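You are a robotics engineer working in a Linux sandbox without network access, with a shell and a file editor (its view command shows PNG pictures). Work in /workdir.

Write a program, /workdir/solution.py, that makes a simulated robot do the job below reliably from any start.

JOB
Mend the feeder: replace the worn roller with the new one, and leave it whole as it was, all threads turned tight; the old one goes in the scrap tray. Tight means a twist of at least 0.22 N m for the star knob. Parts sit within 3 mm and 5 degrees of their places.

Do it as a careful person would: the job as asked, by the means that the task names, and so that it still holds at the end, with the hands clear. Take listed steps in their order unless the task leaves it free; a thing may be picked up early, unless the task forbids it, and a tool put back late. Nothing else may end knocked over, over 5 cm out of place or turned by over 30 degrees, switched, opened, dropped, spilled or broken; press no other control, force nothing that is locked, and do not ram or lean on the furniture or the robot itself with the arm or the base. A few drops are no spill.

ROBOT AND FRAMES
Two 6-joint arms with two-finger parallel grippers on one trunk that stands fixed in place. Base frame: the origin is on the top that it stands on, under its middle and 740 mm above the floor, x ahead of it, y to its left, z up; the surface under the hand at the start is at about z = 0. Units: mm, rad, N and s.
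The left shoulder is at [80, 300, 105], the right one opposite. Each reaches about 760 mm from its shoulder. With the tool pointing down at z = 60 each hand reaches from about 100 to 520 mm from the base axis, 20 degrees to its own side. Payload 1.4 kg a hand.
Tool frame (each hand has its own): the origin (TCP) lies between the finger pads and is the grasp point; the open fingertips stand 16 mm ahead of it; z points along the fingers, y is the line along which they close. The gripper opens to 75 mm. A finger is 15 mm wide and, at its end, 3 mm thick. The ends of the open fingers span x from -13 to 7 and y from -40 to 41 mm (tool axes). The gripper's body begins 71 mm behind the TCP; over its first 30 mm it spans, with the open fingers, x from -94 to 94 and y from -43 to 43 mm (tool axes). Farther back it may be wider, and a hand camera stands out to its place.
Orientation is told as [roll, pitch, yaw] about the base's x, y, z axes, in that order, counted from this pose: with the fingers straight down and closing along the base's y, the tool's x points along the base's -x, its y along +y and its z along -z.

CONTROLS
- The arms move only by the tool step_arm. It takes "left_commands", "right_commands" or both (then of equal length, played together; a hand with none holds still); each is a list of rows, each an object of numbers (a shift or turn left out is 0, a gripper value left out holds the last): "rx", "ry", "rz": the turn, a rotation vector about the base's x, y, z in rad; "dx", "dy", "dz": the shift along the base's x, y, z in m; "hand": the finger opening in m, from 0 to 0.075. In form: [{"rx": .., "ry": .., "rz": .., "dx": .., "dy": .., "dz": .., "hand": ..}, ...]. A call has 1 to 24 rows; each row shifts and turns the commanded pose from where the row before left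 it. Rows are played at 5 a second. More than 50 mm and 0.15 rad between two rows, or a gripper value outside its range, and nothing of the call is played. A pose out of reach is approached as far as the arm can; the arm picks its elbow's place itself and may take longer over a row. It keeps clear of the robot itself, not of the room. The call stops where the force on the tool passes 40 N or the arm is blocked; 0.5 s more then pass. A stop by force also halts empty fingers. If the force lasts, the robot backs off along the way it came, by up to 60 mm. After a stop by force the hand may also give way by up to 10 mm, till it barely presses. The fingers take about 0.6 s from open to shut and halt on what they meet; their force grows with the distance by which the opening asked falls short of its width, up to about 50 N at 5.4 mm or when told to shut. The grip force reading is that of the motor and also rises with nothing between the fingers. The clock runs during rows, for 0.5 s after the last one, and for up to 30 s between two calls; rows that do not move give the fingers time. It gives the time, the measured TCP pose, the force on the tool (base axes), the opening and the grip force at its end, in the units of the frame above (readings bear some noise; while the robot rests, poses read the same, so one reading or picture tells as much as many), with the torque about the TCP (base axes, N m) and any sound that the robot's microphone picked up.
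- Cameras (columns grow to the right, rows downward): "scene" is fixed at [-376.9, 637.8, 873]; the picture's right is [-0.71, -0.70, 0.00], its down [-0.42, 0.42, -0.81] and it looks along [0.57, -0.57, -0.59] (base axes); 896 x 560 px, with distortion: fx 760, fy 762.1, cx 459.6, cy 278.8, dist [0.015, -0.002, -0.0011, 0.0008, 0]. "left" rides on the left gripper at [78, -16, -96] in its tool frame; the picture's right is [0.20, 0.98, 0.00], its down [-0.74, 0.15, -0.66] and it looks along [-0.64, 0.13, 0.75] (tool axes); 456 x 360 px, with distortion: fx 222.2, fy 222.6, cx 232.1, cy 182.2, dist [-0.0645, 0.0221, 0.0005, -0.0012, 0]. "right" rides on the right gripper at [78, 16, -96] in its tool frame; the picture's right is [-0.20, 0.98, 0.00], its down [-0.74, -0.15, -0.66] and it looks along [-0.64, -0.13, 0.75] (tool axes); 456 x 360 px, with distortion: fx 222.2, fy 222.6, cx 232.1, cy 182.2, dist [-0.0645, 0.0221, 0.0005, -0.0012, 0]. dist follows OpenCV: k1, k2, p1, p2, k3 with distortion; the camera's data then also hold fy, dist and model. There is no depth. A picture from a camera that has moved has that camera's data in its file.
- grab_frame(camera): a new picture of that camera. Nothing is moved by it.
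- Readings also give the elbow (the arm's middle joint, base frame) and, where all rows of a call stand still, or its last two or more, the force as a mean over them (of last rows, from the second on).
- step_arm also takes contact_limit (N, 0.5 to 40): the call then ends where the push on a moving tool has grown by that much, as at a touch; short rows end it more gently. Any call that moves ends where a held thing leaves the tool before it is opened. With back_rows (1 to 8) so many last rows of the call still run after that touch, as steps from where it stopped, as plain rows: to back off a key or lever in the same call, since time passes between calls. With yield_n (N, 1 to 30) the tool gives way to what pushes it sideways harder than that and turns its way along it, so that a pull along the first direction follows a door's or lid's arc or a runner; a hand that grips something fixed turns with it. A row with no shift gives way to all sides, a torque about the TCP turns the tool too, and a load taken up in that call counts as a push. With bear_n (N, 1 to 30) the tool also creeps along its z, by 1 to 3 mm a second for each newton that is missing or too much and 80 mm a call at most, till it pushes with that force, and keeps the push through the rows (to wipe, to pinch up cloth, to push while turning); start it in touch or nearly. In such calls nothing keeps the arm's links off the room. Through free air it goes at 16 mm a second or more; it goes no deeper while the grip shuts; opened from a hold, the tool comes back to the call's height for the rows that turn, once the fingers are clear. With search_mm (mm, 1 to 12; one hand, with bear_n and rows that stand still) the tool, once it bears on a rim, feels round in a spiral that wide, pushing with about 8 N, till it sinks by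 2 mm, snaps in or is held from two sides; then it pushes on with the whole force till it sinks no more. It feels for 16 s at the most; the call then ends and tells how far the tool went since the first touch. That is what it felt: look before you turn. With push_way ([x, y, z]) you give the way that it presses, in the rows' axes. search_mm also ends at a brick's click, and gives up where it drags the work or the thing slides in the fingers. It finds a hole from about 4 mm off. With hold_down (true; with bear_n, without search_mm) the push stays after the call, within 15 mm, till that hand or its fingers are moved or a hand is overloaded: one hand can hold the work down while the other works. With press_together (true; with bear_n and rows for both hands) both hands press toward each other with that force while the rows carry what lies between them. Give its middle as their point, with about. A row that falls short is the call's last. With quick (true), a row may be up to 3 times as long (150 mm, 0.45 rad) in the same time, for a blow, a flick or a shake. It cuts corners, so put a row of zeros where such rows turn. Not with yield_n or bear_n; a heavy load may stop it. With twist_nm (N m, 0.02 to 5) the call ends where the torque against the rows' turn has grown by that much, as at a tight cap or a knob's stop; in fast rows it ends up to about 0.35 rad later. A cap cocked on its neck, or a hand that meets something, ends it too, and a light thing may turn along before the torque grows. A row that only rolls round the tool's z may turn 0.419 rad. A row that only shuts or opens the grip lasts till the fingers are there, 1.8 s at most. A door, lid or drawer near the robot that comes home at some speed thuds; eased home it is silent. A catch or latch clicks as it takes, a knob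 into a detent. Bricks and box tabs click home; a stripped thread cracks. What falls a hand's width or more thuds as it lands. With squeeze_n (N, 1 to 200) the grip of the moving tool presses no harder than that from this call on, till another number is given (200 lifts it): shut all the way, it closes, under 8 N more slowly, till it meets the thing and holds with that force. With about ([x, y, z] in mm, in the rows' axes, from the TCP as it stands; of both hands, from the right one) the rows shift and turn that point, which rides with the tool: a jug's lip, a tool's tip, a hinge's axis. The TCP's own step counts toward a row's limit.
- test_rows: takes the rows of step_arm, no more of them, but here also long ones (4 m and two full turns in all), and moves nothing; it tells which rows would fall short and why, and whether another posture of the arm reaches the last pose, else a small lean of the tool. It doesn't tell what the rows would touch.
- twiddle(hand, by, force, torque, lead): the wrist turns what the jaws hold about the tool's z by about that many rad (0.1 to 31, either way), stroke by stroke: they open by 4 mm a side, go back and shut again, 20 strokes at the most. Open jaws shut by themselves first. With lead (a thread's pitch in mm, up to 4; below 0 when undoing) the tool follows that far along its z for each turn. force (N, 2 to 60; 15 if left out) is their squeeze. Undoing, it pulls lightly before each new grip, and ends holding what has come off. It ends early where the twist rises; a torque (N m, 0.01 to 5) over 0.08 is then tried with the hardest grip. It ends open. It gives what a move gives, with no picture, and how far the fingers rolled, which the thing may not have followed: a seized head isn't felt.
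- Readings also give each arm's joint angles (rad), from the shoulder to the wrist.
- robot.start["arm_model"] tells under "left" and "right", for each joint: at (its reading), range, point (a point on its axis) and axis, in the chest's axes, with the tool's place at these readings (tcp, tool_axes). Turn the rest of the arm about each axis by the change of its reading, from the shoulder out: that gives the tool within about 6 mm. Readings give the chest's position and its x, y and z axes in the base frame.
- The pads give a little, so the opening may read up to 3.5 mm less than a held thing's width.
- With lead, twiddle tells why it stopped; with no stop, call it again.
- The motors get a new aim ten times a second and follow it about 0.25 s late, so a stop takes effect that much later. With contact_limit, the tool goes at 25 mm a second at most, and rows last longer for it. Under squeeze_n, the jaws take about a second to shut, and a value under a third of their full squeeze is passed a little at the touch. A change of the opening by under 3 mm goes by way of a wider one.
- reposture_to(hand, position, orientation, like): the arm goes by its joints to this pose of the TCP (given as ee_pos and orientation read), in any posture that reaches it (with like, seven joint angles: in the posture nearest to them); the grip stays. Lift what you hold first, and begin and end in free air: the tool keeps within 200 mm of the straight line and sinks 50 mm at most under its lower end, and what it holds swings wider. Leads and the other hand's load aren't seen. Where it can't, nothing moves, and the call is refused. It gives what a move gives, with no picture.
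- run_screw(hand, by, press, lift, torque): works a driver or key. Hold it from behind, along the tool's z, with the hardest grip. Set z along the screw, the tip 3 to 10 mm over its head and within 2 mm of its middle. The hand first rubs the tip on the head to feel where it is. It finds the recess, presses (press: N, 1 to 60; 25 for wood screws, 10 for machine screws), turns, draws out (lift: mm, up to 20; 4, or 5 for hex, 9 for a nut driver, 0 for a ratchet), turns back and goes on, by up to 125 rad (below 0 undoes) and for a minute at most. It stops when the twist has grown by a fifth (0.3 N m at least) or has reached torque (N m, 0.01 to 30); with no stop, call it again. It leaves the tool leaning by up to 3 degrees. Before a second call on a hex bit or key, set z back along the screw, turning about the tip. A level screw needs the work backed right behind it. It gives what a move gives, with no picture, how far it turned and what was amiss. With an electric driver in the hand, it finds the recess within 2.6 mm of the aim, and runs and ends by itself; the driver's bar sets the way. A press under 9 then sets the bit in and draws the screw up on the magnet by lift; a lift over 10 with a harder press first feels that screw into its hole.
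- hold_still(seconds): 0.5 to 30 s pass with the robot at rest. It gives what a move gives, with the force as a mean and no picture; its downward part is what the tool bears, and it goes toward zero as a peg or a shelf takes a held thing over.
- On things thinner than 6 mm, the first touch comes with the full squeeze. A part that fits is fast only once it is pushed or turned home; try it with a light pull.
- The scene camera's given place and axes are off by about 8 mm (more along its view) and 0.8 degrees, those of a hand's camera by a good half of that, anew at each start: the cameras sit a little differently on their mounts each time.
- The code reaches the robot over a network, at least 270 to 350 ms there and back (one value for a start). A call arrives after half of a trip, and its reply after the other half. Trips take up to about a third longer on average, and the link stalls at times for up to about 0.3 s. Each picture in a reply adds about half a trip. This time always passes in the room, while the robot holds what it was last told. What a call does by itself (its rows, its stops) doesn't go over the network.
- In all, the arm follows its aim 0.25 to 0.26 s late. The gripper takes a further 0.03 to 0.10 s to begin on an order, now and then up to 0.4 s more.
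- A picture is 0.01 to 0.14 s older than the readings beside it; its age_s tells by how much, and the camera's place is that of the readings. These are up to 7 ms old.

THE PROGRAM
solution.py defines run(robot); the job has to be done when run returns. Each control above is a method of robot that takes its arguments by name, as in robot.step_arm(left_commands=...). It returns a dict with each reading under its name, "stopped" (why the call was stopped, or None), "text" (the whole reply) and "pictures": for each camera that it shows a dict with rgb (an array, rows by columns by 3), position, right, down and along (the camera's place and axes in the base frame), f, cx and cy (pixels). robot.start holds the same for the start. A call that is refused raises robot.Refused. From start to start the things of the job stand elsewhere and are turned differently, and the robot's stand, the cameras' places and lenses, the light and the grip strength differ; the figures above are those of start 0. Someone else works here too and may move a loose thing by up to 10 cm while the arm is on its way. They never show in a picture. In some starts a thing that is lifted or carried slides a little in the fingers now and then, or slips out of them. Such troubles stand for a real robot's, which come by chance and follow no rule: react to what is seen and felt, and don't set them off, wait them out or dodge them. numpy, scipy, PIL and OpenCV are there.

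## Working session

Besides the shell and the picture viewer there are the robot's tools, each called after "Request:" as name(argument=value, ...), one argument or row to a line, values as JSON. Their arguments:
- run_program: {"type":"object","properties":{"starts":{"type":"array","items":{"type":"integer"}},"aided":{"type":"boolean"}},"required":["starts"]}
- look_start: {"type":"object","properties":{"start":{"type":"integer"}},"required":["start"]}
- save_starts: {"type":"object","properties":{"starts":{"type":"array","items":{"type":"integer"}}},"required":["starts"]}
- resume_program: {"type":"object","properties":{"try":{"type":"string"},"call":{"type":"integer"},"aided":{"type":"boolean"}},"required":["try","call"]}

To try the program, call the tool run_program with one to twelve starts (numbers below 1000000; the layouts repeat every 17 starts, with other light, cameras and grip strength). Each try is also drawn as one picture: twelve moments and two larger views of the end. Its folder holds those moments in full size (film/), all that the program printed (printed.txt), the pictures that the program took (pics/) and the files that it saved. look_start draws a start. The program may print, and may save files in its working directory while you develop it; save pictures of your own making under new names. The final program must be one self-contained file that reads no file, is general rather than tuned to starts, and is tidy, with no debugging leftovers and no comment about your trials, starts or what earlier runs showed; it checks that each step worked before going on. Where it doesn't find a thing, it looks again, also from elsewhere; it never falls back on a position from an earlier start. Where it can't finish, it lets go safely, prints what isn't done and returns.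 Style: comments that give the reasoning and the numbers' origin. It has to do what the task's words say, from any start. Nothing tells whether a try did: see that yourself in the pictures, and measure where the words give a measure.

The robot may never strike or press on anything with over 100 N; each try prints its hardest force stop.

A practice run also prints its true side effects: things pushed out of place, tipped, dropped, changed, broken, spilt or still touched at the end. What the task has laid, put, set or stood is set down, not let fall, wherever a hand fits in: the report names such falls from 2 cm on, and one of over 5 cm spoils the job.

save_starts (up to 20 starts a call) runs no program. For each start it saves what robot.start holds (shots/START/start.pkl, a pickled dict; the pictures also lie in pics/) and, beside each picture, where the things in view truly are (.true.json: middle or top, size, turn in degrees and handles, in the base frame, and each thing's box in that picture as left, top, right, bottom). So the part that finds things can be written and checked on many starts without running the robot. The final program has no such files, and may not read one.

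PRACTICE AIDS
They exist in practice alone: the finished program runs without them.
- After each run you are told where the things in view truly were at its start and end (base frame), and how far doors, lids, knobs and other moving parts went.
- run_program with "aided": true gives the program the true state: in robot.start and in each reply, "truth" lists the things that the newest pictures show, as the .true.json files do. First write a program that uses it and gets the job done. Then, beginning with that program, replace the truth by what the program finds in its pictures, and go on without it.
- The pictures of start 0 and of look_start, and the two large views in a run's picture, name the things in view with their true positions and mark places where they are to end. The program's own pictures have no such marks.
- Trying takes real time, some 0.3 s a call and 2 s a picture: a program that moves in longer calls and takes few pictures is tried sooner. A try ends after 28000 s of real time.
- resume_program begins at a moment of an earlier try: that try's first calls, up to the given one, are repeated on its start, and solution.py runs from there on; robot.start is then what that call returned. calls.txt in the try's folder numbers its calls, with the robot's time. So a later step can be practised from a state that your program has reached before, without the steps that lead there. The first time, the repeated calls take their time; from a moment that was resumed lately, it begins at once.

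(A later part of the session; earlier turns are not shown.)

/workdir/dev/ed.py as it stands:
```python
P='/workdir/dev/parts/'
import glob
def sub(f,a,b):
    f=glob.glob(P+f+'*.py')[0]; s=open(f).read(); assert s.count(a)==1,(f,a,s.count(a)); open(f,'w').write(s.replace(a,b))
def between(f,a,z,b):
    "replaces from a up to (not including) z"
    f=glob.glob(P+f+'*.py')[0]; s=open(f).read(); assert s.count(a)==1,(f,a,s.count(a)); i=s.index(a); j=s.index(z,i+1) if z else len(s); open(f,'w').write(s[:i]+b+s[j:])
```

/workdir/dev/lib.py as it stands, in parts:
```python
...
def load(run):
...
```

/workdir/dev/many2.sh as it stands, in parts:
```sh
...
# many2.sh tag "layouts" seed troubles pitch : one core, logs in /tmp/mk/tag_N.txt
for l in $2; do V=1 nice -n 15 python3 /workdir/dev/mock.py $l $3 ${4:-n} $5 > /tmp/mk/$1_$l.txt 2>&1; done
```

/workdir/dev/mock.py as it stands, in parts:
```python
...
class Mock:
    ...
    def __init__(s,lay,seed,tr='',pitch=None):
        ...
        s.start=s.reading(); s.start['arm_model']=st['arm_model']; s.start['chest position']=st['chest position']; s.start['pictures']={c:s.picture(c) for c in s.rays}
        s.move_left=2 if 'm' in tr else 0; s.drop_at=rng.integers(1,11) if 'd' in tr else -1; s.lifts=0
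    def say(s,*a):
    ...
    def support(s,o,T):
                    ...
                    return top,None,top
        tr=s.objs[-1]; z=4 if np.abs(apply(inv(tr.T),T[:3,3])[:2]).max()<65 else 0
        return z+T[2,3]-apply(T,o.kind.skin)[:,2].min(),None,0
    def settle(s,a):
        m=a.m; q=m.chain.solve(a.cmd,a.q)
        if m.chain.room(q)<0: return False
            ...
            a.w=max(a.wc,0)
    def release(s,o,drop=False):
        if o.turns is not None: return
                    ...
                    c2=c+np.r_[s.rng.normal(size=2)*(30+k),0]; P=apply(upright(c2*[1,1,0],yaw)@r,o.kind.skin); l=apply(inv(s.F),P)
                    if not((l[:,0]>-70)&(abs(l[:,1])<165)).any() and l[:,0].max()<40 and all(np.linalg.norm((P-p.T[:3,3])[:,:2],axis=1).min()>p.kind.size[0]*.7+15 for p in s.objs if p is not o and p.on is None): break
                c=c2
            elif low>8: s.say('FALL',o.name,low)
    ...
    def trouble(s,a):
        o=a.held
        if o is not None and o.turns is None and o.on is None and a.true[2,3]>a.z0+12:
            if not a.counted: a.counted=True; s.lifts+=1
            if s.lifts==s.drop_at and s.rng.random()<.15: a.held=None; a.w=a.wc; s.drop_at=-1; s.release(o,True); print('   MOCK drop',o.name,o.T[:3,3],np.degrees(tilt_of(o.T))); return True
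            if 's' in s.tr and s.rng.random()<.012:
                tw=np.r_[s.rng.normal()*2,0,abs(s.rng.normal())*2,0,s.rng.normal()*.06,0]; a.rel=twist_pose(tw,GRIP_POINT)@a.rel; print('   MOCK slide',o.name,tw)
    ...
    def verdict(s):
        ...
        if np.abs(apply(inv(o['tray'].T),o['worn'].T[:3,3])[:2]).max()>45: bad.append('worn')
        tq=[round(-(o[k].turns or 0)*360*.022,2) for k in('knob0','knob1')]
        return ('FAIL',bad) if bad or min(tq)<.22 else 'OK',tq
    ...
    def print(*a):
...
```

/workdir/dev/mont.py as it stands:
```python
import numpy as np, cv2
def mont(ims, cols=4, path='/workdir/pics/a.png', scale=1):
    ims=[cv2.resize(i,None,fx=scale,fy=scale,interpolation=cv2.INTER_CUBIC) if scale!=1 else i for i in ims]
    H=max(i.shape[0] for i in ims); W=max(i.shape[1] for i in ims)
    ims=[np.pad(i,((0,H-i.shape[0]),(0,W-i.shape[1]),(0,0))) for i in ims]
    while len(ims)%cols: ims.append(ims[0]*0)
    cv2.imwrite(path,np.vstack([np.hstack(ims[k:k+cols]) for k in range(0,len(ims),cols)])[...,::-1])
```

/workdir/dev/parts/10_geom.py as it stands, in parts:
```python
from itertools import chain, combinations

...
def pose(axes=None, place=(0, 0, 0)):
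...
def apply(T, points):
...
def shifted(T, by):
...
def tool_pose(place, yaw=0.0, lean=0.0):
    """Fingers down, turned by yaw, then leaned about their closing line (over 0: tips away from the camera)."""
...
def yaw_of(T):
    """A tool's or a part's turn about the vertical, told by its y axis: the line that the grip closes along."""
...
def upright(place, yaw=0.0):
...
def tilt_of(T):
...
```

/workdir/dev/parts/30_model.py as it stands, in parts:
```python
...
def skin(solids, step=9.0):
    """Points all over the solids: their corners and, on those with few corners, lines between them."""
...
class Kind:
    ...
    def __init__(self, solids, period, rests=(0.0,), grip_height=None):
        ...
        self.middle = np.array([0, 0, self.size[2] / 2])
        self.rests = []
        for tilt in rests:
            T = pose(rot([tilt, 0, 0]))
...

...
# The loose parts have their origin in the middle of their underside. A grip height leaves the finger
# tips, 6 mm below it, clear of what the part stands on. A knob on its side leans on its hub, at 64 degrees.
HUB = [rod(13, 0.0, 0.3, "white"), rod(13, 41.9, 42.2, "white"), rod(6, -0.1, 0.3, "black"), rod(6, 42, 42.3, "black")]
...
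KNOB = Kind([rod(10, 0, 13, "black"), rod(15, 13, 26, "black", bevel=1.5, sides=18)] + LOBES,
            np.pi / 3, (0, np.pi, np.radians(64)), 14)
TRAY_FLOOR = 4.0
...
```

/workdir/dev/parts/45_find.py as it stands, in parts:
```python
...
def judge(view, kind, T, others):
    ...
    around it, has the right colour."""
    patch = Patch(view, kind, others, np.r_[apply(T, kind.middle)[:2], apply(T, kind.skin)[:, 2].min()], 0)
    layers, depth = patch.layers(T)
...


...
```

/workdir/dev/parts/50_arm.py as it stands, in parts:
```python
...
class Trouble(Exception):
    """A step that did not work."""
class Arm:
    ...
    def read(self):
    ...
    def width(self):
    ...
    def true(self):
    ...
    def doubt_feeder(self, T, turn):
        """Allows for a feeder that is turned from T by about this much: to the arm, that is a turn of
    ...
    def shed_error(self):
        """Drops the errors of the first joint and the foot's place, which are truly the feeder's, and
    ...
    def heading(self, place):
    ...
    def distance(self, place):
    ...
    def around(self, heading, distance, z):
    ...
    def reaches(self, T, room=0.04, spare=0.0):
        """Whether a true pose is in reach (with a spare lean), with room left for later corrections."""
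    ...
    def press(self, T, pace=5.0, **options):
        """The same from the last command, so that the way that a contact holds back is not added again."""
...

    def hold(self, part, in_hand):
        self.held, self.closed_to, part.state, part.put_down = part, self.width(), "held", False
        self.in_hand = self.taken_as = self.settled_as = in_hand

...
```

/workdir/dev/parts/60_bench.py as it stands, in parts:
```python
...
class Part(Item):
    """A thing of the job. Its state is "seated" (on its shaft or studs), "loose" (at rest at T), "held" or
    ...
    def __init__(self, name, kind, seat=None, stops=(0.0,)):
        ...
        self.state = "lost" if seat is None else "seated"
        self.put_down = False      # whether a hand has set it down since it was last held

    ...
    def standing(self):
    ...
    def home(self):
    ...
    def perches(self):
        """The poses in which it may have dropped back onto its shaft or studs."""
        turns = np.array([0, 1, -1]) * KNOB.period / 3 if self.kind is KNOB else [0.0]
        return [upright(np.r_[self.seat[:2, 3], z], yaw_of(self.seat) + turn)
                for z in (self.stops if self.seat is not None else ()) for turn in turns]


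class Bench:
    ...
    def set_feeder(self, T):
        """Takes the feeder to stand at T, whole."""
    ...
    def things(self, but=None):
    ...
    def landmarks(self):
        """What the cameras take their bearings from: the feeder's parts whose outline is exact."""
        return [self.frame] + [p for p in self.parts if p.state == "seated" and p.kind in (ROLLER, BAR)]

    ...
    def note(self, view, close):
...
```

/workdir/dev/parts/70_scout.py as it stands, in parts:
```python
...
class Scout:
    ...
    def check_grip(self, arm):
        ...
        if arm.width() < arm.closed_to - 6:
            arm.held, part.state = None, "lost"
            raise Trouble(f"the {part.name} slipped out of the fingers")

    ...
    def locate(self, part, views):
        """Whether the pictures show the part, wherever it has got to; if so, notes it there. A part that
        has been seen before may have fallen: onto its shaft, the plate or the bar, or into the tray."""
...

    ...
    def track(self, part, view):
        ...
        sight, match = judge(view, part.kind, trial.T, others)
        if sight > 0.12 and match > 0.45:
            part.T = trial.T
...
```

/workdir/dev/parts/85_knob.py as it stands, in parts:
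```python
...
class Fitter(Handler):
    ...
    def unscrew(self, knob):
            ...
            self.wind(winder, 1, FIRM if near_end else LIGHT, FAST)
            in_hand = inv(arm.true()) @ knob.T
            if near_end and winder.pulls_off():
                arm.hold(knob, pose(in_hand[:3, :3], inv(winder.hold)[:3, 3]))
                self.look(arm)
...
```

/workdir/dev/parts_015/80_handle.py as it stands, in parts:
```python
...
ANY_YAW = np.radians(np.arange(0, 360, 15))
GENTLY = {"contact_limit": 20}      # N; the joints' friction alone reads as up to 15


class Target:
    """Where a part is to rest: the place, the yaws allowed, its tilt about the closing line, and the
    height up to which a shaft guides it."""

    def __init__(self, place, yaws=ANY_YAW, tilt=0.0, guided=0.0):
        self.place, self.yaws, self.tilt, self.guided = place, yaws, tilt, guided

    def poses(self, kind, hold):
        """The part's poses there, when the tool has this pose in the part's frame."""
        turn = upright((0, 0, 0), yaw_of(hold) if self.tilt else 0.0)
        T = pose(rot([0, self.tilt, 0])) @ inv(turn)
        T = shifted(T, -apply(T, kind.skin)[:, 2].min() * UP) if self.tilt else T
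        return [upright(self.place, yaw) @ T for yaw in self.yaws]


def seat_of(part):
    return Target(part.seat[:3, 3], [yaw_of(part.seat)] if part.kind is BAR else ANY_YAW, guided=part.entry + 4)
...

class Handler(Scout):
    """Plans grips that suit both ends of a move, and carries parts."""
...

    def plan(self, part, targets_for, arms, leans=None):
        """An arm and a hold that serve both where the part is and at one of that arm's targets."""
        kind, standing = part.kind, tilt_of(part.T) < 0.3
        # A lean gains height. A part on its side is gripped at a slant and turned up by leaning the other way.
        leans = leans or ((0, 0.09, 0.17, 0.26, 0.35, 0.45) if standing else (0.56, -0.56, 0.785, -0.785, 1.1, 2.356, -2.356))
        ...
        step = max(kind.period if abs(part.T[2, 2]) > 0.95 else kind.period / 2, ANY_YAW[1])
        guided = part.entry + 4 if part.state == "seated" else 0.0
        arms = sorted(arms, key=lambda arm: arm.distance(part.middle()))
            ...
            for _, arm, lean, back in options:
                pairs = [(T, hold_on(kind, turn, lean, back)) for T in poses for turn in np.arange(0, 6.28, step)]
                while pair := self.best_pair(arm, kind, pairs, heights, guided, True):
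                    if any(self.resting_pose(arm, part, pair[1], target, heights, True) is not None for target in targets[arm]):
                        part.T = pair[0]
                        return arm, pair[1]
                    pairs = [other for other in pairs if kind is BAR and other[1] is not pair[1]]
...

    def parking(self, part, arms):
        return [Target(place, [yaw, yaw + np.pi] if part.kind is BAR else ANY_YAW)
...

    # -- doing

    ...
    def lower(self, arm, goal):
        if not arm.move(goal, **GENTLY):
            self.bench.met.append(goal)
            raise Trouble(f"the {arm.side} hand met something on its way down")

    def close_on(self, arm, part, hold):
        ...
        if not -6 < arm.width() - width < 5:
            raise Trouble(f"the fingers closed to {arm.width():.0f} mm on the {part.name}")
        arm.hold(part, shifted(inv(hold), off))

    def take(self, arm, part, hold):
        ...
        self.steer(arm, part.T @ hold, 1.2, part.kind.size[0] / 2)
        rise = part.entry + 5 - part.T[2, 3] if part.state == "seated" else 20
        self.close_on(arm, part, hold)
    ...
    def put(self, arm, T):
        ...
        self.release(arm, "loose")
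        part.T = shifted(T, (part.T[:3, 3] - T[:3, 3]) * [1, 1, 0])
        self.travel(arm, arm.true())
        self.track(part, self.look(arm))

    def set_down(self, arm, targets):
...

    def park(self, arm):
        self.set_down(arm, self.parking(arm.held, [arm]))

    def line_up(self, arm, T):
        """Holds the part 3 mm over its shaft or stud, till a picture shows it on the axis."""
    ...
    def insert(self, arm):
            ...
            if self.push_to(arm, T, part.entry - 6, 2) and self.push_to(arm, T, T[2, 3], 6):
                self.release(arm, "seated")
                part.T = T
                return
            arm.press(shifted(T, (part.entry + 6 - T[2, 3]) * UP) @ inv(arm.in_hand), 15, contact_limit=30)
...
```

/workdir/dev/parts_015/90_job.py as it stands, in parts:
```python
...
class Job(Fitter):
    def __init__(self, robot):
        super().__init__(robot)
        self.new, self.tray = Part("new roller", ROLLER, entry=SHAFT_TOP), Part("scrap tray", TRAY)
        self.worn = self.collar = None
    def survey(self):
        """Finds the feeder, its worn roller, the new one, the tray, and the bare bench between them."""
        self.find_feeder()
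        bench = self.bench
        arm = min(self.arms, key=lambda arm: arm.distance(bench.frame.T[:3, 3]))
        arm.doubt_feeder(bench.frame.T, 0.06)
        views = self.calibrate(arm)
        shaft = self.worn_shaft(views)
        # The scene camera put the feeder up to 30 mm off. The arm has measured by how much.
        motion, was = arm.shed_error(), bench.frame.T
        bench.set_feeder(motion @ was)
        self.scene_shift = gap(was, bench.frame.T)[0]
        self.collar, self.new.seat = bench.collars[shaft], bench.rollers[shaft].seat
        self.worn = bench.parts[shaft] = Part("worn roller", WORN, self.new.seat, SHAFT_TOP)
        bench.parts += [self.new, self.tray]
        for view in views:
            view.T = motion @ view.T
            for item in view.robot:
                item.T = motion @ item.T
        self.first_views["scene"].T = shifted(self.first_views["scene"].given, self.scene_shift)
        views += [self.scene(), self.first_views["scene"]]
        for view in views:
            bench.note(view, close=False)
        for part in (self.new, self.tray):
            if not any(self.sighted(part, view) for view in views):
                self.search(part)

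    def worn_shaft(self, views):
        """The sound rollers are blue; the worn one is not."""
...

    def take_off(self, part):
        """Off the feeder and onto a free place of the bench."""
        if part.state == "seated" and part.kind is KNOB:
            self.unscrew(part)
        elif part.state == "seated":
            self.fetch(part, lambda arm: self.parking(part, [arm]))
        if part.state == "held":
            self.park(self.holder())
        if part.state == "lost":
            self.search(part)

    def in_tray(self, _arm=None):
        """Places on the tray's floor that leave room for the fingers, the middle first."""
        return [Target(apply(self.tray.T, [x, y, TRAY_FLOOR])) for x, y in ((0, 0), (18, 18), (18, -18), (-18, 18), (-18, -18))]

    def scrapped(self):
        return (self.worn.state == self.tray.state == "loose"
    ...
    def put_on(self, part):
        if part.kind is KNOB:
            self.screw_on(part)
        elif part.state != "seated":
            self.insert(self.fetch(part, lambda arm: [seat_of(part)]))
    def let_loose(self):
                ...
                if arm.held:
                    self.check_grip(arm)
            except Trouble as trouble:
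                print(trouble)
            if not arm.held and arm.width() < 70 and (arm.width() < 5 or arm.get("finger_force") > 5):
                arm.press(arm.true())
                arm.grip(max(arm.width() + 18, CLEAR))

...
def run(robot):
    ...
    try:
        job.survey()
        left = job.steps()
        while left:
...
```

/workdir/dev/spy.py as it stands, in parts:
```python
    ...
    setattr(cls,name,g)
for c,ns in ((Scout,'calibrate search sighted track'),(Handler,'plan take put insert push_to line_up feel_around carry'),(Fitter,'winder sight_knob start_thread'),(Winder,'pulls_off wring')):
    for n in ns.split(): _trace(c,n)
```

```bash
cd /workdir; cat dev/lib.py; cat dev/replay.py dev/t_truth.py; ls runs
```

```text
import glob,time,pickle,json,sys
sys.path.insert(0,'/workdir/dev')
for _f in sorted(glob.glob('/workdir/dev/parts/*.py')): exec(compile(open(_f).read(),_f,'exec'))
from mont import *
np.set_printoptions(precision=2,suppress=True,linewidth=200)
_bench={}
def mkview(pic,key=None):
    v=View(pic); raw=log_colour(v.rgb); b=bench_colour(v,raw)
    if b is None: b=_bench[key]
    _bench[key]=b; v.colour=(raw-b).astype(np.float32); v.bench=b; return v
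def thing(truth,name,near=None):
    c=[t for t in truth if t['name']==name and 'centre' in t]
    if near is not None: c.sort(key=lambda t:np.linalg.norm(np.array(t['centre'])[:2]-np.array(near)[:2]))
    return c[0] if c else None
def draw(v,targets,items,k=1,gamma=0.7):
    a=cv2.resize((255*(v.rgb/255.)**gamma).astype('uint8'),None,fx=k,fy=k,interpolation=cv2.INTER_CUBIC)
    e=visible_edges(v,targets,items,2.5) if targets else None
    if e is not None:
        off,found=find_edges(v,e[1],e[2],e[3],2)
        for u,g in zip(e[1],found&(np.abs(off)<1)): cv2.circle(a,tuple(((u+0.5)*k-0.5).round().astype(int).tolist()),0 if k<3 else 1,(0,255,0) if g else (255,0,0),-1)
    return a
LAY={0:((370,-50),(387,272),(395,-341)),1:((370,50),(203,98),(246,-147)),2:((370,300),(324,503),(226,122)),3:((270,300),(126,509),(193,38)),4:((320,250),(202,508),(166,39)),5:((370,50),(357,286),(206,-167)),6:((370,250),(350,496),(300,-91)),7:((370,50),(242,107),(255,-141)),8:((320,300),(211,426),(223,20)),9:((320,300),(134,441),(155,48)),10:((370,50),(354,341),(209,-226)),11:((320,200),(255,461),(275,-47)),12:((320,250),(201,410),(319,-23)),13:((370,150),(215,49),(223,-136)),14:((370,50),(273,200),(416,-234)),15:((370,150),(196,204),(293,-160)),16:((370,200),(230,330),(264,-119))}
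def load(run):
    f=open(f'/workdir/runs/{run}/log.pkl','rb'); L=[]
    try:
        while True: L.append(pickle.load(f))
    except EOFError: pass
    pic=None
    for e in L:
        if e['what']=='call' and e['name']=='grab_frame': pic=e['reply']['pictures']; tr=e['reply'].get('truth')
        if e['what']=='look': e['pic']=pic[e['side']]; e['truth']=tr
    return L
def look_at(L,n):
    e=[e for e in L if e['what']=='look' and e['n']==n][0]; v=mkview(e['pic'],e['side']); v.T=e['T']
    items=[Item('feeder',FRAME,e['frame'])]+[Item('held' if st=='held' else nm,globals()[k].solids,T) for nm,k,st,T in e['parts'] if st!='lost']
    return e,v,items,gripper_items(e['tool'],e['width'])
def calls(L,a,b):
    for e in L:
        if e['what']=='call' and a<=e['n']<=b and e['name']=='step_arm':
            k=e['args']; h='left' if 'left_commands' in k else 'right'; rows=k[h+'_commands']; r=e['reply']
            print(e['n'],h,len(rows),{x:y for x,y in k.items() if 'comm' not in x},'d',np.round([1000*sum(w.get(x,0) for w in rows) for x in('dx','dy','dz')],1),'rz%.0f'%np.degrees(sum(w.get('rz',0) for w in rows)),
                  '->',r[h+'_ee_pos'],np.degrees(r[h+'_orientation']).round(1),'F',r[h+'_contact_force'],'M',r[h+'_ft_torque'],'w',r[h+'_width'],(r['stopped'] or '')[:40])
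# feeds a run's logged replies to the program; job=replay(run, n) stops before call n+1
exec(open('/workdir/dev/lib.py').read())
class Over(BaseException): pass
class Fake:
    class Refused(Exception): pass
    def __init__(s,L,upto): s.start=L[0]['start']; s.calls=[e for e in L if e['what']=='call']; s.n=0; s.upto=min(upto,len(s.calls))
    def __getattr__(s,name):
        def f(**k):
            if s.n>=s.upto: raise Over
            e=s.calls[s.n]; s.n+=1
            if e['name']!=name: print('DIVERGED at',s.n); raise Over
            return e['reply']
        return f
def replay(name,upto=10**9):
    global L,fake
    L=load(name); fake=Fake(L,upto); box=[]; init=Job.__init__
    def keep(self,r): init(self,r); box.append(self)
    Job.__init__=keep
    try: run(fake)
    except Over: pass
    Job.__init__=init
    return box[0]
exec(open('/workdir/dev/lib.py').read())
TN={'KNOB':'star knob','BAR':'bridge bar','COLLAR':'brass collar','WORN':'worn roller','ROLLER':'new roller','TRAY':'scrap tray'}
for run in sys.argv[1:]:
    L=load(run); lay=int(run.split('start')[1])%17; F=upright([*LAY[lay][0],0]); print(run); last={}
    looks=[e for e in L if e['what']=='look']; fr=looks[-1]['frame']; print(' frame err',gap(F,fr)[0].round(1),np.degrees(yaw_of(fr)).round(2))
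    for e in looks[3:]:
        out=[]
        for nm,k,st,T in e['parts']:
            if st=='held':
                c=apply(F@inv(e['frame'])@T,globals()[k].middle); t=thing(e['truth'],TN[k],c)
                if t: out.append(f"{nm} {(c-t['centre']).round(1)} w{e['width']}")
        if out: print(' ',e['n'],'F' if e['fixed'] else '-',*out)
002_start1
003_start9
004_start0
004_start13
004_start16
004_start5
004_start7
004_start8
005_start9
006_start9
007_start9
008_start9
009_start9
010_start9
011_start9
012_start9
013_start0
013_start1
013_start3
013_start6
014_start19
014_start21
014_start22
014_start24
015_start25
015_start26
015_start27
015_start28
```

```bash
cd /workdir; cat > /tmp/t1.py <<'E'
exec(open('/workdir/dev/lib.py').read())
st=pickle.load(open('/workdir/shots/0/start.pkl','rb'))
class L: reading=st
a=Arm(L,'left'); print(a.chain.range, a.foot)
for z in (20,70):
  for lean in (0.78,0.6,0.3,-0.3,-0.48,-0.58):
    print('z',z,'lean',lean)
    for d in (150,200,260,330,400,470,530):
        print('  ',d,''.join('#' if a.reaches(tool_pose(a.around(0,d,z),np.radians(r),lean),0.06) else '.' for r in range(-120,121,15)),end='')
    print()
E
python3 /tmp/t1.py
```

```text
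[[-2.58  3.02]
 [-1.54  2.06]
 [ 0.03  3.05]
 [-1.54  1.54]
 [ 0.03  3.11]
 [-2.06  2.06]] [ 60.  300.1   0. ]
z 20 lean 0.78
   150 ...###########...   200 ...###########...   260 ...###########...   330 ..#############..   400 ..#############..   470 ..#############..   530 ...###########...
z 20 lean 0.6
   150 ...###########...   200 ..#############..   260 ..#############..   330 ..#############..   400 ..#############..   470 ..#############..   530 ...###########...
z 20 lean 0.3
   150 .###############.   200 .###############.   260 .###############.   330 .###############.   400 .###############.   470 .###############.   530 .....#######.....
z 20 lean -0.3
   150 #################   200 #################   260 #################   330 #################   400 #####.......#####   470 ###...........###   530 ##.............##
z 20 lean -0.48
   150 #################   200 #################   260 #################   330 ######.....######   400 ####.........####   470 ###...........###   530 ##.............##
z 20 lean -0.58
   150 #################   200 #################   260 ########.########   330 #####.......#####   400 ####.........####   470 ###...........###   530 ##.............##
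z 70 lean 0.78
   150 ...###########...   200 ...###########...   260 ...###########...   330 ..#############..   400 ..#############..   470 ...###########...   530 ....#########....
z 70 lean 0.6
   150 ...###########...   200 ..#############..   260 ..#############..   330 ..#############..   400 ..#############..   470 ...###########...   530 ....#########....
z 70 lean 0.3
   150 .###############.   200 .###############.   260 .###############.   330 .###############.   400 .###############.   470 ...###########...   530 .................
z 70 lean -0.3
   150 #################   200 #################   260 #################   330 ######.....######   400 ####.........####   470 ##.............##   530 #...............#
z 70 lean -0.48
   150 #################   200 #################   260 ######.....######   330 ####.........####   400 ###...........###   470 ##.............##   530 #...............#
z 70 lean -0.58
   150 #################   200 ######.....######   260 #####.......#####   330 ####.........####   400 ###...........###   470 ##.............##   530 #...............#
```

```bash
cd /workdir; cat > /tmp/e1.py <<'E'
exec(open('/workdir/dev/ed.py').read())
sub('10','from itertools import chain, combinations','from itertools import chain, combinations, product')
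# model
sub('30','''        self.rests = []
        for tilt in rests:''','''        self.tilts, self.rests = rests, []
        for tilt in rests:''')
sub('30','np.pi / 3, (0, np.pi, np.radians(64)), 14)','np.pi / 3, (0, np.pi, np.radians(64), np.pi / 2), 14)')
sub('30','A knob on its side leans on its hub, at 64 degrees.','A knob on its side may lean on its hub, at 64 degrees.')
# arm
sub('50','''    def hold(self, part, in_hand):
        self.held, self.closed_to, part.state, part.put_down = part, self.width(), "held", False''','''    def hold(self, part, in_hand, width):
        self.held, self.closed_to, part.state = part, width, "held"''')
# bench
sub('60','''        self.put_down = False      # whether a hand has set it down since it was last held''','''        self.fallen = False      # from a slip till a hand has set it down again''')
sub('60','if p.state == "seated" and p.kind in (ROLLER, BAR)]','if p.home() and p.kind in (ROLLER, BAR)]')
sub('60','''        return [upright(np.r_[self.seat[:2, 3], z], yaw_of(self.seat) + turn)
                for z in (self.stops if self.seat is not None else ()) for turn in turns]''','''        return [upright(np.r_[self.seat[:2, 3], z], yaw_of(self.seat) + turn) for z in self.stops for turn in turns]''')
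# scout
sub('70','arm.held, part.state = None, "lost"','arm.held, part.state, part.fallen = None, "lost", True')
between('70','        """Whether the pictures show the part, wherever','        for view in views:\n            others = bench.things(part)','''        """Whether the pictures show the part, wherever it has got to; if so, notes it there. One that has
        slipped may be back on its shaft, on the plate or the bar, or in the tray."""
        bench, kind, fresh = self.bench, part.kind, part.T is None
        levels = [0.0] + [TRAY_FLOOR] * (part.fallen or kind is WORN) + [PLATE_TOP, KNOB_SEAT] * part.fallen
        tops, found = bench.tops(part), [(*self.weigh(part, T, views, 0.7), T) for T in part.perches() if part.fallen] if part.fallen else []
''')
sub('70','''        tops, found = bench.tops(part), [(*self.weigh(part, T, views, 0.7), T) for T in part.perches() if part.fallen] if part.fallen else []
''','''        tops, found = bench.tops(part), [(*self.weigh(part, T, views, 0.7), T) for T in part.perches()] if part.fallen else []
''')
between('70','''        if sight > 0.12 and match > 0.45:''',None,'''        found = sight > 0.12 and match > 0.45
        part.T, part.state = (trial.T, "loose") if found else (part.T, "lost")
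        return found
''')
# handle
between('80','class Target:','def seat_of','''class Target:
    """Where a part is to rest: the place, the yaws allowed, and the height up to which a shaft guides it.
    With lean, it is let go at whatever tilt it has when the tool leans by that much."""

    def __init__(self, place, yaws=ANY_YAW, guided=0.0, lean=None):
        self.place, self.yaws, self.guided, self.lean = place, yaws, guided, lean

    def poses(self, kind, hold):
        """The part's poses there, when the tool has this pose in the part's frame."""
        T = np.eye(4) if self.lean is None else kind.grounded(tool_pose((0, 0, 0), 0, self.lean) @ inv(hold))
        return [upright(self.place, yaw) @ T for yaw in self.yaws]


''')
sub('30','''        self.tilts, self.rests = rests, []
        for tilt in rests:
            T = pose(rot([tilt, 0, 0]))
            self.rests.append(shifted(T, -np.r_[apply(T, self.middle)[:2], apply(T, self.skin)[:, 2].min()]))
''','''        self.tilts, self.rests = rests, [self.grounded(pose(rot([tilt, 0, 0]))) for tilt in rests]

    def footing(self, T):
        """The point under its middle that is as high as its lowest point."""
        return np.r_[apply(T, self.middle)[:2], apply(T, self.skin)[:, 2].min()]

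    def grounded(self, T):
        return shifted(T, -self.footing(T))
''')
sub('45','np.r_[apply(T, kind.middle)[:2], apply(T, kind.skin)[:, 2].min()], 0)','kind.footing(T), 0)')
sub('80','''GENTLY = {"contact_limit": 20}      # N; the joints' friction alone reads as up to 15
''','''GENTLY = {"contact_limit": 20}      # N; the joints' friction alone reads as up to 15
SLANTS = (0.78, 0.68, 0.35, 0.0, -0.3, -0.48, -0.58)      # beyond these leans the gripper's body meets the bench
''')
sub('80','''class Handler(Scout):''','''def outcome(kind, hold, lean):
    """The tilt that a part drops to when it is let go with the tool at a lean, plus the angle that it drops by."""
    tilt = tilt_of(tool_pose((0, 0, 0), 0, lean) @ inv(hold))
    tilt = tilt if kind is KNOB else min(tilt, np.pi - tilt)      # the other parts' ends are alike
    rest = min(kind.tilts, key=lambda rest: abs(rest - tilt))
    return rest + abs(rest - tilt)


class Handler(Scout):''')
between('80','    def plan(self, part','        guided = part.entry + 4 if','''    def plan(self, part, targets_for, arms, leans=None):
        """An arm and a hold that serve both where a standing part is and at one of that arm's targets."""
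        kind, leans = part.kind, leans or (0, 0.09, 0.17, 0.26, 0.35, 0.45)      # a lean gains height
''')
sub('80','''                pairs = [(T, hold_on(kind, turn, lean, back)) for T in poses for turn in np.arange(0, 6.28, step)]
''','''                pairs = [(part.T, hold_on(kind, turn, lean, back)) for turn in np.arange(0, 6.28, max(kind.period, ANY_YAW[1]))]
''')
sub('80','''                        part.T = pair[0]
''','')
between('80','    def parking(self, part, arms):','    # -- doing','''    def plan_toppled(self, part):
        """A toppled part is gripped with the tool leaning one way and let go with it leaning the other way.
        That turns it by up to 78 degrees, and it drops onto its end. Where there is no room or reach for
        that, it is only carried to a free place and laid across the arm's heading."""
        kind, axis, options = part.kind, part.T[:3, 2], []
        if abs(axis[2]) > 0.9:
            yaws = yaw_of(part.T) + np.arange(0, 6.28, kind.period)
        else:
            yaws = np.arctan2(axis[1], axis[0]) + np.arange(0, 6.28, np.pi if kind is KNOB else np.pi / 2)
        for yaw, first, back in product(yaws, SLANTS, (0, 3, 6)):
            hold = inv(part.T) @ tool_pose(apply(part.T, kind.skin.mean(0)), yaw, first) @ pose(None, -GRIP_POINT - back * UP)
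            options += [(outcome(kind, hold, last) + 0.02 * back + 0.05 * abs(first), hold, last) for last in SLANTS]
        options.sort(key=lambda option: option[0])
        heights, spots = self.bench.heights(part, 3), {arm: self.bench.spots(part, [arm])[:3] for arm in self.arms}
        for _, hold, last in options:
            for arm in sorted(self.arms, key=lambda arm: arm is not self.working):
                if self.best_pair(arm, kind, [(part.T, hold)], heights, 0.0, True) and any(
                        self.resting_pose(arm, part, hold, target, heights, True) is not None
                        for target in self.slanted(arm, spots[arm], [last])):
                    return arm, hold
        return None

    @staticmethod
    def slanted(arm, spots, leans):
        """With the wrist rolled by 75 to 90 degrees, both leans are in reach all over the bench."""
        return [Target(place, arm.heading(place) + np.radians([75, -75, 90, -90]), lean=lean) for lean in leans for place, _ in spots]

    def parking(self, part, arms):
        return [Target(place, [yaw, yaw + np.pi] if part.kind is BAR else ANY_YAW)
                for place, yaw in self.bench.spots(part, arms)]

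    def fetch(self, part, targets_for, arms=None, leans=None):
        """Gets the part into a hand that can bring it to a target. Where no one grip does that, it is
        first stood up, or handed over on the bench."""
        for arm in self.arms:
            if arm.held:
                self.park(arm)
        for _ in range(8):
            if part.state == "lost":
                self.search(part)
            if part.standing():
                plan = direct = self.plan(part, targets_for, arms or self.arms, leans)
                plan = (plan or self.plan(part, lambda arm: self.parking(part, self.arms), self.arms)
                        or self.plan(part, lambda arm: self.parking(part, [arm]), self.arms))
            else:
                plan, direct = self.plan_toppled(part), None
            if not plan:
                raise Trouble(f"no hand can get hold of the {part.name}")
            arm, hold = plan
            if not arm.calibrated:
                self.calibrate(arm)      # its reach is known only then
                continue
            self.take(arm, part, hold)
            if direct:
                return arm
            self.park(arm, shared=True)
        raise Trouble(f"no grip on the {part.name} suits where it has to go")

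''')
sub('80','''            self.bench.met.append(goal)
            raise''','''            self.check_grip(arm)
            self.bench.met.append(goal)
            raise''')
sub('80','''            raise Trouble(f"the fingers closed to {arm.width():.0f} mm on the {part.name}")
        arm.hold(part, shifted(inv(hold), off))''','''            part.state = "lost" if part.state == "loose" else part.state
            raise Trouble(f"the fingers closed to {arm.width():.0f} mm on the {part.name}")
        arm.hold(part, shifted(inv(hold), off), arm.width())''')
between('80','        rise = part.entry + 5 - part.T[2, 3] if','    def release(','''        was, state = part.T, part.state
        rise = max(part.entry + 5 - was[2, 3] if state == "seated" else 0, 20)
        self.close_on(arm, part, hold)
        lifted = arm.press(shifted(arm.true(), rise * UP), 15, contact_limit=30)
        self.check_grip(arm)
        if not lifted or part.T[2, 3] < was[2, 3] + 5:
            arm.press(was @ inv(arm.in_hand), **GENTLY)
            self.release(arm, "seated" if part.kind is KNOB and was[2, 3] > KNOB_SEAT + 4 else state)      # on its thread still
            part.T = was
            raise Trouble(f"the {part.name} is stuck")
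        self.look(arm)

''')
sub('80','''        part.T = shifted(T, (part.T[:3, 3] - T[:3, 3]) * [1, 1, 0])
        self.travel(arm, arm.true())
        self.track(part, self.look(arm))
''','''        part.T, part.fallen = shifted(T, (part.T[:3, 3] - T[:3, 3]) * [1, 1, 0]), False
        self.travel(arm, arm.true())
        if tilt_of(T) > 0.01:
            part.state = "lost"      # it has dropped to some rest
        else:
            self.track(part, self.look(arm))
''')
between('80','    def park(self, arm):','    def line_up','''    def park(self, arm, shared=False):
        """Sets the held part down at a free place; shared prefers one that both arms reach."""
        part, hold = arm.held, inv(arm.in_hand)
        targets = (self.parking(part, self.arms) if shared else []) + self.parking(part, [arm])
        if part.kind is not BAR:
            leans = sorted(SLANTS, key=lambda lean: outcome(part.kind, hold, lean))
            targets += self.slanted(arm, self.bench.spots(part, [arm])[:5], leans)
        self.set_down(arm, targets)

''')
sub('80','''                self.release(arm, "seated")
                part.T = T
''','''                self.release(arm, "seated")
                part.T, part.fallen = T, False
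''')
# knob
sub('85','''            in_hand = inv(arm.true()) @ knob.T
            if near_end and winder.pulls_off():
                arm.hold(knob, pose(in_hand[:3, :3], inv(winder.hold)[:3, 3]))''','''            in_hand, width = inv(arm.true()) @ knob.T, arm.width()
            if near_end and winder.pulls_off():
                arm.hold(knob, pose(in_hand[:3, :3], inv(winder.hold)[:3, 3]), width)''')
# job
sub('90','Part("new roller", ROLLER, entry=SHAFT_TOP)','Part("new roller", ROLLER, stops=ROLLER_STOPS)')
between('90','        self.find_feeder()\n','    def worn_shaft','''        bench = self.bench
        if bench.frame is None:
            self.find_feeder()
        arm = min(self.arms, key=lambda arm: arm.distance(bench.frame.T[:3, 3]))
        arm.doubt_feeder(bench.frame.T, 0.06)
        views = self.calibrate(arm)
        shaft = self.worn_shaft(views)
        # The scene camera put the feeder up to 40 mm off. The arm has measured by how much.
        motion = arm.shed_error()
        bench.set_feeder(motion @ bench.frame.T)
        self.collar, self.new.seat = bench.collars[shaft], bench.rollers[shaft].seat
        self.worn = bench.parts[shaft] = Part("worn roller", WORN, self.new.seat, ROLLER_STOPS)
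        bench.parts += [self.new, self.tray]
        for view in views:
            view.T = motion @ view.T
            for item in view.robot:
                item.T = motion @ item.T
        views += [self.scene(), self.trued(self.first_views["scene"])]
        for view in views:
            bench.note(view, close=False)
        for part in (self.new, self.tray):
            if part.state == "lost":
                self.search(part, views)

''')
between('90','    def take_off(self, part):','    def in_tray','''    def take_off(self, part):
        """Off the feeder and onto a free place of the bench. What falls on the way is picked up again."""
        for _ in range(8):
            if part.state == "lost":
                self.search(part)
            elif part.state == "held":
                self.park(self.holder())
            elif part.state == "seated" and part.kind is KNOB:
                self.unscrew(part)
            elif part.state == "seated" or part.fallen:
                self.fetch(part, lambda arm: self.parking(part, [arm]))
            else:
                return
        raise Trouble(f"the {part.name} does not stay where it is put")

''')
sub('90','''        if part.kind is KNOB:
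            self.screw_on(part)
        elif part.state != "seated":''','''        if part.state == "lost":
            self.search(part)
        if part.kind is KNOB:
            self.screw_on(part)
        elif not part.home():''')
sub('90','''            except Trouble as trouble:
                print(trouble)
                self.let_loose()
                if not tries_left:
                    raise''','''            except (Trouble, ArithmeticError, ValueError, cv2.error) as trouble:      # the last three: a fit without data
                print(trouble)
                self.let_loose()
                if not tries_left:
                    raise Trouble(trouble) from None''')
sub('90','        job.survey()\n','        job.see_through(job.survey)\n')
E
python3 /tmp/e1.py; sed -i "s/'calibrate search sighted track'/'calibrate search locate inspect track'/; s/'plan take put/'plan plan_toppled take put/" dev/spy.py; sed -i 's/except (Trouble/except (Trouble/' dev/parts/90_job.py; V=1 timeout 500 python3 dev/mock.py 3 1 n | tail -70 | cut -c1-170
```

```text
248    put left <[-30.0, 465.0, 0.0] y-89 t0> -> None  
248 done: take off the bar
248    plan collar _ _ None -> (left,<[0.0, 0.0, 20.0] y-0 t0>)  
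262    take left collar <[0.0, 0.0, 20.0] y-0 t0> -> None  1.8s
266    carry left _ -> (_,<[180.0, 165.0, 0.0] y-90 t0>)  
276    track collar _ -> True  
276    put left <[180.0, 165.0, 0.0] y-90 t0> -> None  
276 done: take off the collar
276    plan worn roller _ _ None -> (left,<[0.0, 0.0, 37.0] y-75 t0>)  
289    take left worn roller <[0.0, 0.0, 37.0] y-75 t0> -> None  1.5s
293    carry left _ -> (_,<[198.8, 36.6, 3.8] y15 t0>)  
293    track scrap tray _ -> True  
302    track worn roller _ -> True  
302    put left <[198.6, 36.7, 3.8] y15 t0> -> None  
302 done: put the worn roller in the scrap tray
302    plan new roller _ _ None -> (left,<[0.0, 0.0, 37.0] y75 t0>)  
310    track new roller _ -> True  
313    track new roller _ -> True  
318    take left new roller <[0.0, 0.0, 37.0] y75 t0> -> None  
325    carry left _ -> (_,<[273.5, 299.3, 22.0] y-165 t0>)  
327    line_up left <[273.5, 299.3, 22.0] y-165 t0> -> None  
329    push_to left <[273.5, 299.3, 22.0] y-165 t0> 89.00 2 -> True  
333    push_to left <[273.5, 299.3, 22.0] y-165 t0> 22.00 6 -> True  
335    insert left -> None  1.9s
335 done: put on the new roller
335    plan collar _ _ None -> (left,<[0.0, 0.0, 20.0] y45 t0>)  
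339    track collar _ -> True  
343    track collar _ -> True  
348    take left collar <[0.0, 0.0, 20.0] y45 t0> -> None  
350    carry left _ -> (_,<[273.5, 299.3, 64.0] y-45 t0>)  
354    line_up left <[273.5, 299.3, 64.0] y-45 t0> -> None  
355    push_to left <[273.5, 299.3, 64.0] y-45 t0> 89.00 2 -> True  
357    push_to left <[273.5, 299.3, 64.0] y-45 t0> 64.00 6 -> True  
360    insert left -> None  
360 done: put on the collar
360    plan bar _ _ None -> (left,<[0.0, 0.0, 19.0] y180 t0>)  
365    track bar _ -> True  
369    track bar _ -> True  
374    take left bar <[0.0, 0.0, 19.0] y180 t0> -> None  
381    carry left _ -> (_,<[273.5, 299.3, 83.0] y90 t0>)  
383    line_up left <[273.5, 299.3, 83.0] y90 t0> -> None  
384    push_to left <[273.5, 299.3, 83.0] y90 t0> 101.50 2 -> True  
386    push_to left <[273.5, 299.3, 83.0] y90 t0> 83.00 6 -> True  
389    insert left -> None  2.0s
389 done: put on the bar
389    winder right knob -> W(left,0,90)  
389    plan right knob _ _ _ -> (left,<[0.0, 0.0, 24.0] y60 t0>)  
393    track right knob _ -> True  
397    track right knob _ -> True  
402    take left right knob <[0.0, 0.0, 24.0] y60 t0> -> None  
404    carry left _ -> (_,<[274.5, 184.3, 97.0] y-63 t0>)  
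408    line_up left <[274.5, 184.3, 97.0] y-63 t0> -> None  
416    pulls_off -> False  
416    start_thread W(left,0,90) -> None  1.6s
492    wring 0.43 -> True  
496    sight_knob W(left,0,90) -> 97.13  
496 done: put on the right knob
496    winder left knob -> W(left,0,90)  
496    plan left knob _ _ _ -> (left,<[0.0, 0.0, 24.0] y-0 t0>)  
500    track left knob _ -> True  
506    track left knob _ -> True  
511    take left left knob <[0.0, 0.0, 24.0] y-0 t0> -> None  
513    carry left _ -> (_,<[272.5, 414.3, 97.0] y54 t0>)  
515    line_up left <[272.5, 414.3, 97.0] y54 t0> -> None  
523    pulls_off -> False  
523    start_thread W(left,0,90) -> None  
600    wring 0.43 -> True  
603    sight_knob W(left,0,90) -> 96.73  
603 done: put on the left knob
RESULT ['3', '1', 'n'] ('OK', [np.float64(0.43), np.float64(0.43)]) sim 606 calls 251 pics 62 cpu 29 (mock 16)
```

```bash
cd /workdir; cat > /tmp/e2.py <<'E'
f='/workdir/dev/mock.py'; s=open(f).read()
s=s.replace("""        tr=s.objs[-1]; z=4 if np.abs(apply(inv(tr.T),T[:3,3])[:2]).max()<65 else 0
""","""        tr=s.objs[-1]; z=4 if np.abs(apply(inv(tr.T),T[:3,3])[:2]).max()<65 else 0
        l=apply(inv(s.F),apply(T,o.kind.middle))
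        if abs(l[0])<50 and abs(l[1])<145: z=16.3
""")
s=s.replace("""                    if not((l[:,0]>-70)&(abs(l[:,1])<165)).any() and l[:,0].max()<40 and all(np.linalg.norm((P-p.T[:3,3])[:,:2],axis=1).min()>p.kind.size[0]*.7+15 for p in s.objs if p is not o and p.on is None): break
""","""                    free=all(np.linalg.norm((P-p.T[:3,3])[:,:2],axis=1).min()>p.kind.size[0]*.7+5 for p in s.objs if p is not o and p.on is None) and np.linalg.norm(P[:,None,:2]-[[60,300],[60,-300],[0,0]],axis=2).min()>70
                    if not((l[:,0]>-55)&(abs(l[:,1])<150)).any() and l[:,0].max()<40 and free: break
                    if o.kind is not BAR and abs(l[:,0].mean())<42 and abs(l[:,1].mean())<125 and all(np.linalg.norm(l[:,:2]-[0,y],axis=1).min()>rr for y,rr in((-115,11),(115,11),(-60,25),(0,25),(60,25))): break
""")
s=s.replace("""        if o is not None and o.turns is None and o.on is None and a.true[2,3]>a.z0+12:""","""        if o is not None and o.turns is None and (o.on is None or o.kind is not KNOB) and a.true[2,3]>a.z0+12:""")
s=s.replace("""if s.lifts==s.drop_at and s.rng.random()<.15:""","""if s.lifts==s.drop_at and s.rng.random()<(.15 if o.on is None else .06):""")
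s=s.replace("if 's' in s.tr and s.rng.random()<.012:","if 's' in s.tr and o.on is None and s.rng.random()<.012:")
s=s.replace("s.drop_at=rng.integers(1,11) if","s.drop_at=int(os.environ.get('DROP',rng.integers(1,11))) if")
s=s.replace("tq=[round(-(o[k].turns or 0)*360*.022,2)","tq=[round(float(-(o[k].turns or 0)*360*.022),2)")
open(f,'w').write(s)
E
python3 /tmp/e2.py; cat > dev/many.sh <<'E'
#!/bin/bash
# many.sh "layouts" seed troubles pitch
mkdir -p /tmp/mk
for l in $1; do echo "$l $2 ${3:-n}${4:+ $4}"; done | V=1 xargs -P2 -L1 sh -c 'python3 /workdir/dev/mock.py "$@" > /tmp/mk/$1_$2.txt 2>&1' _
for l in $1; do grep -E 'MOCK|RESULT|Error|^[0-9]+ [a-z]' /tmp/mk/${l}_$2.txt | grep -v done: | tail -n ${N:-10} | cut -c1-200; done
E
dev/many.sh "0 1 2 3 4 5 6 7 8 9 10 11 12 13 14 15" 2 msd
```

```text
Still running in the background as job /tmp/bash_jobs.1000/8d051795cc50 (pid 5497).
```

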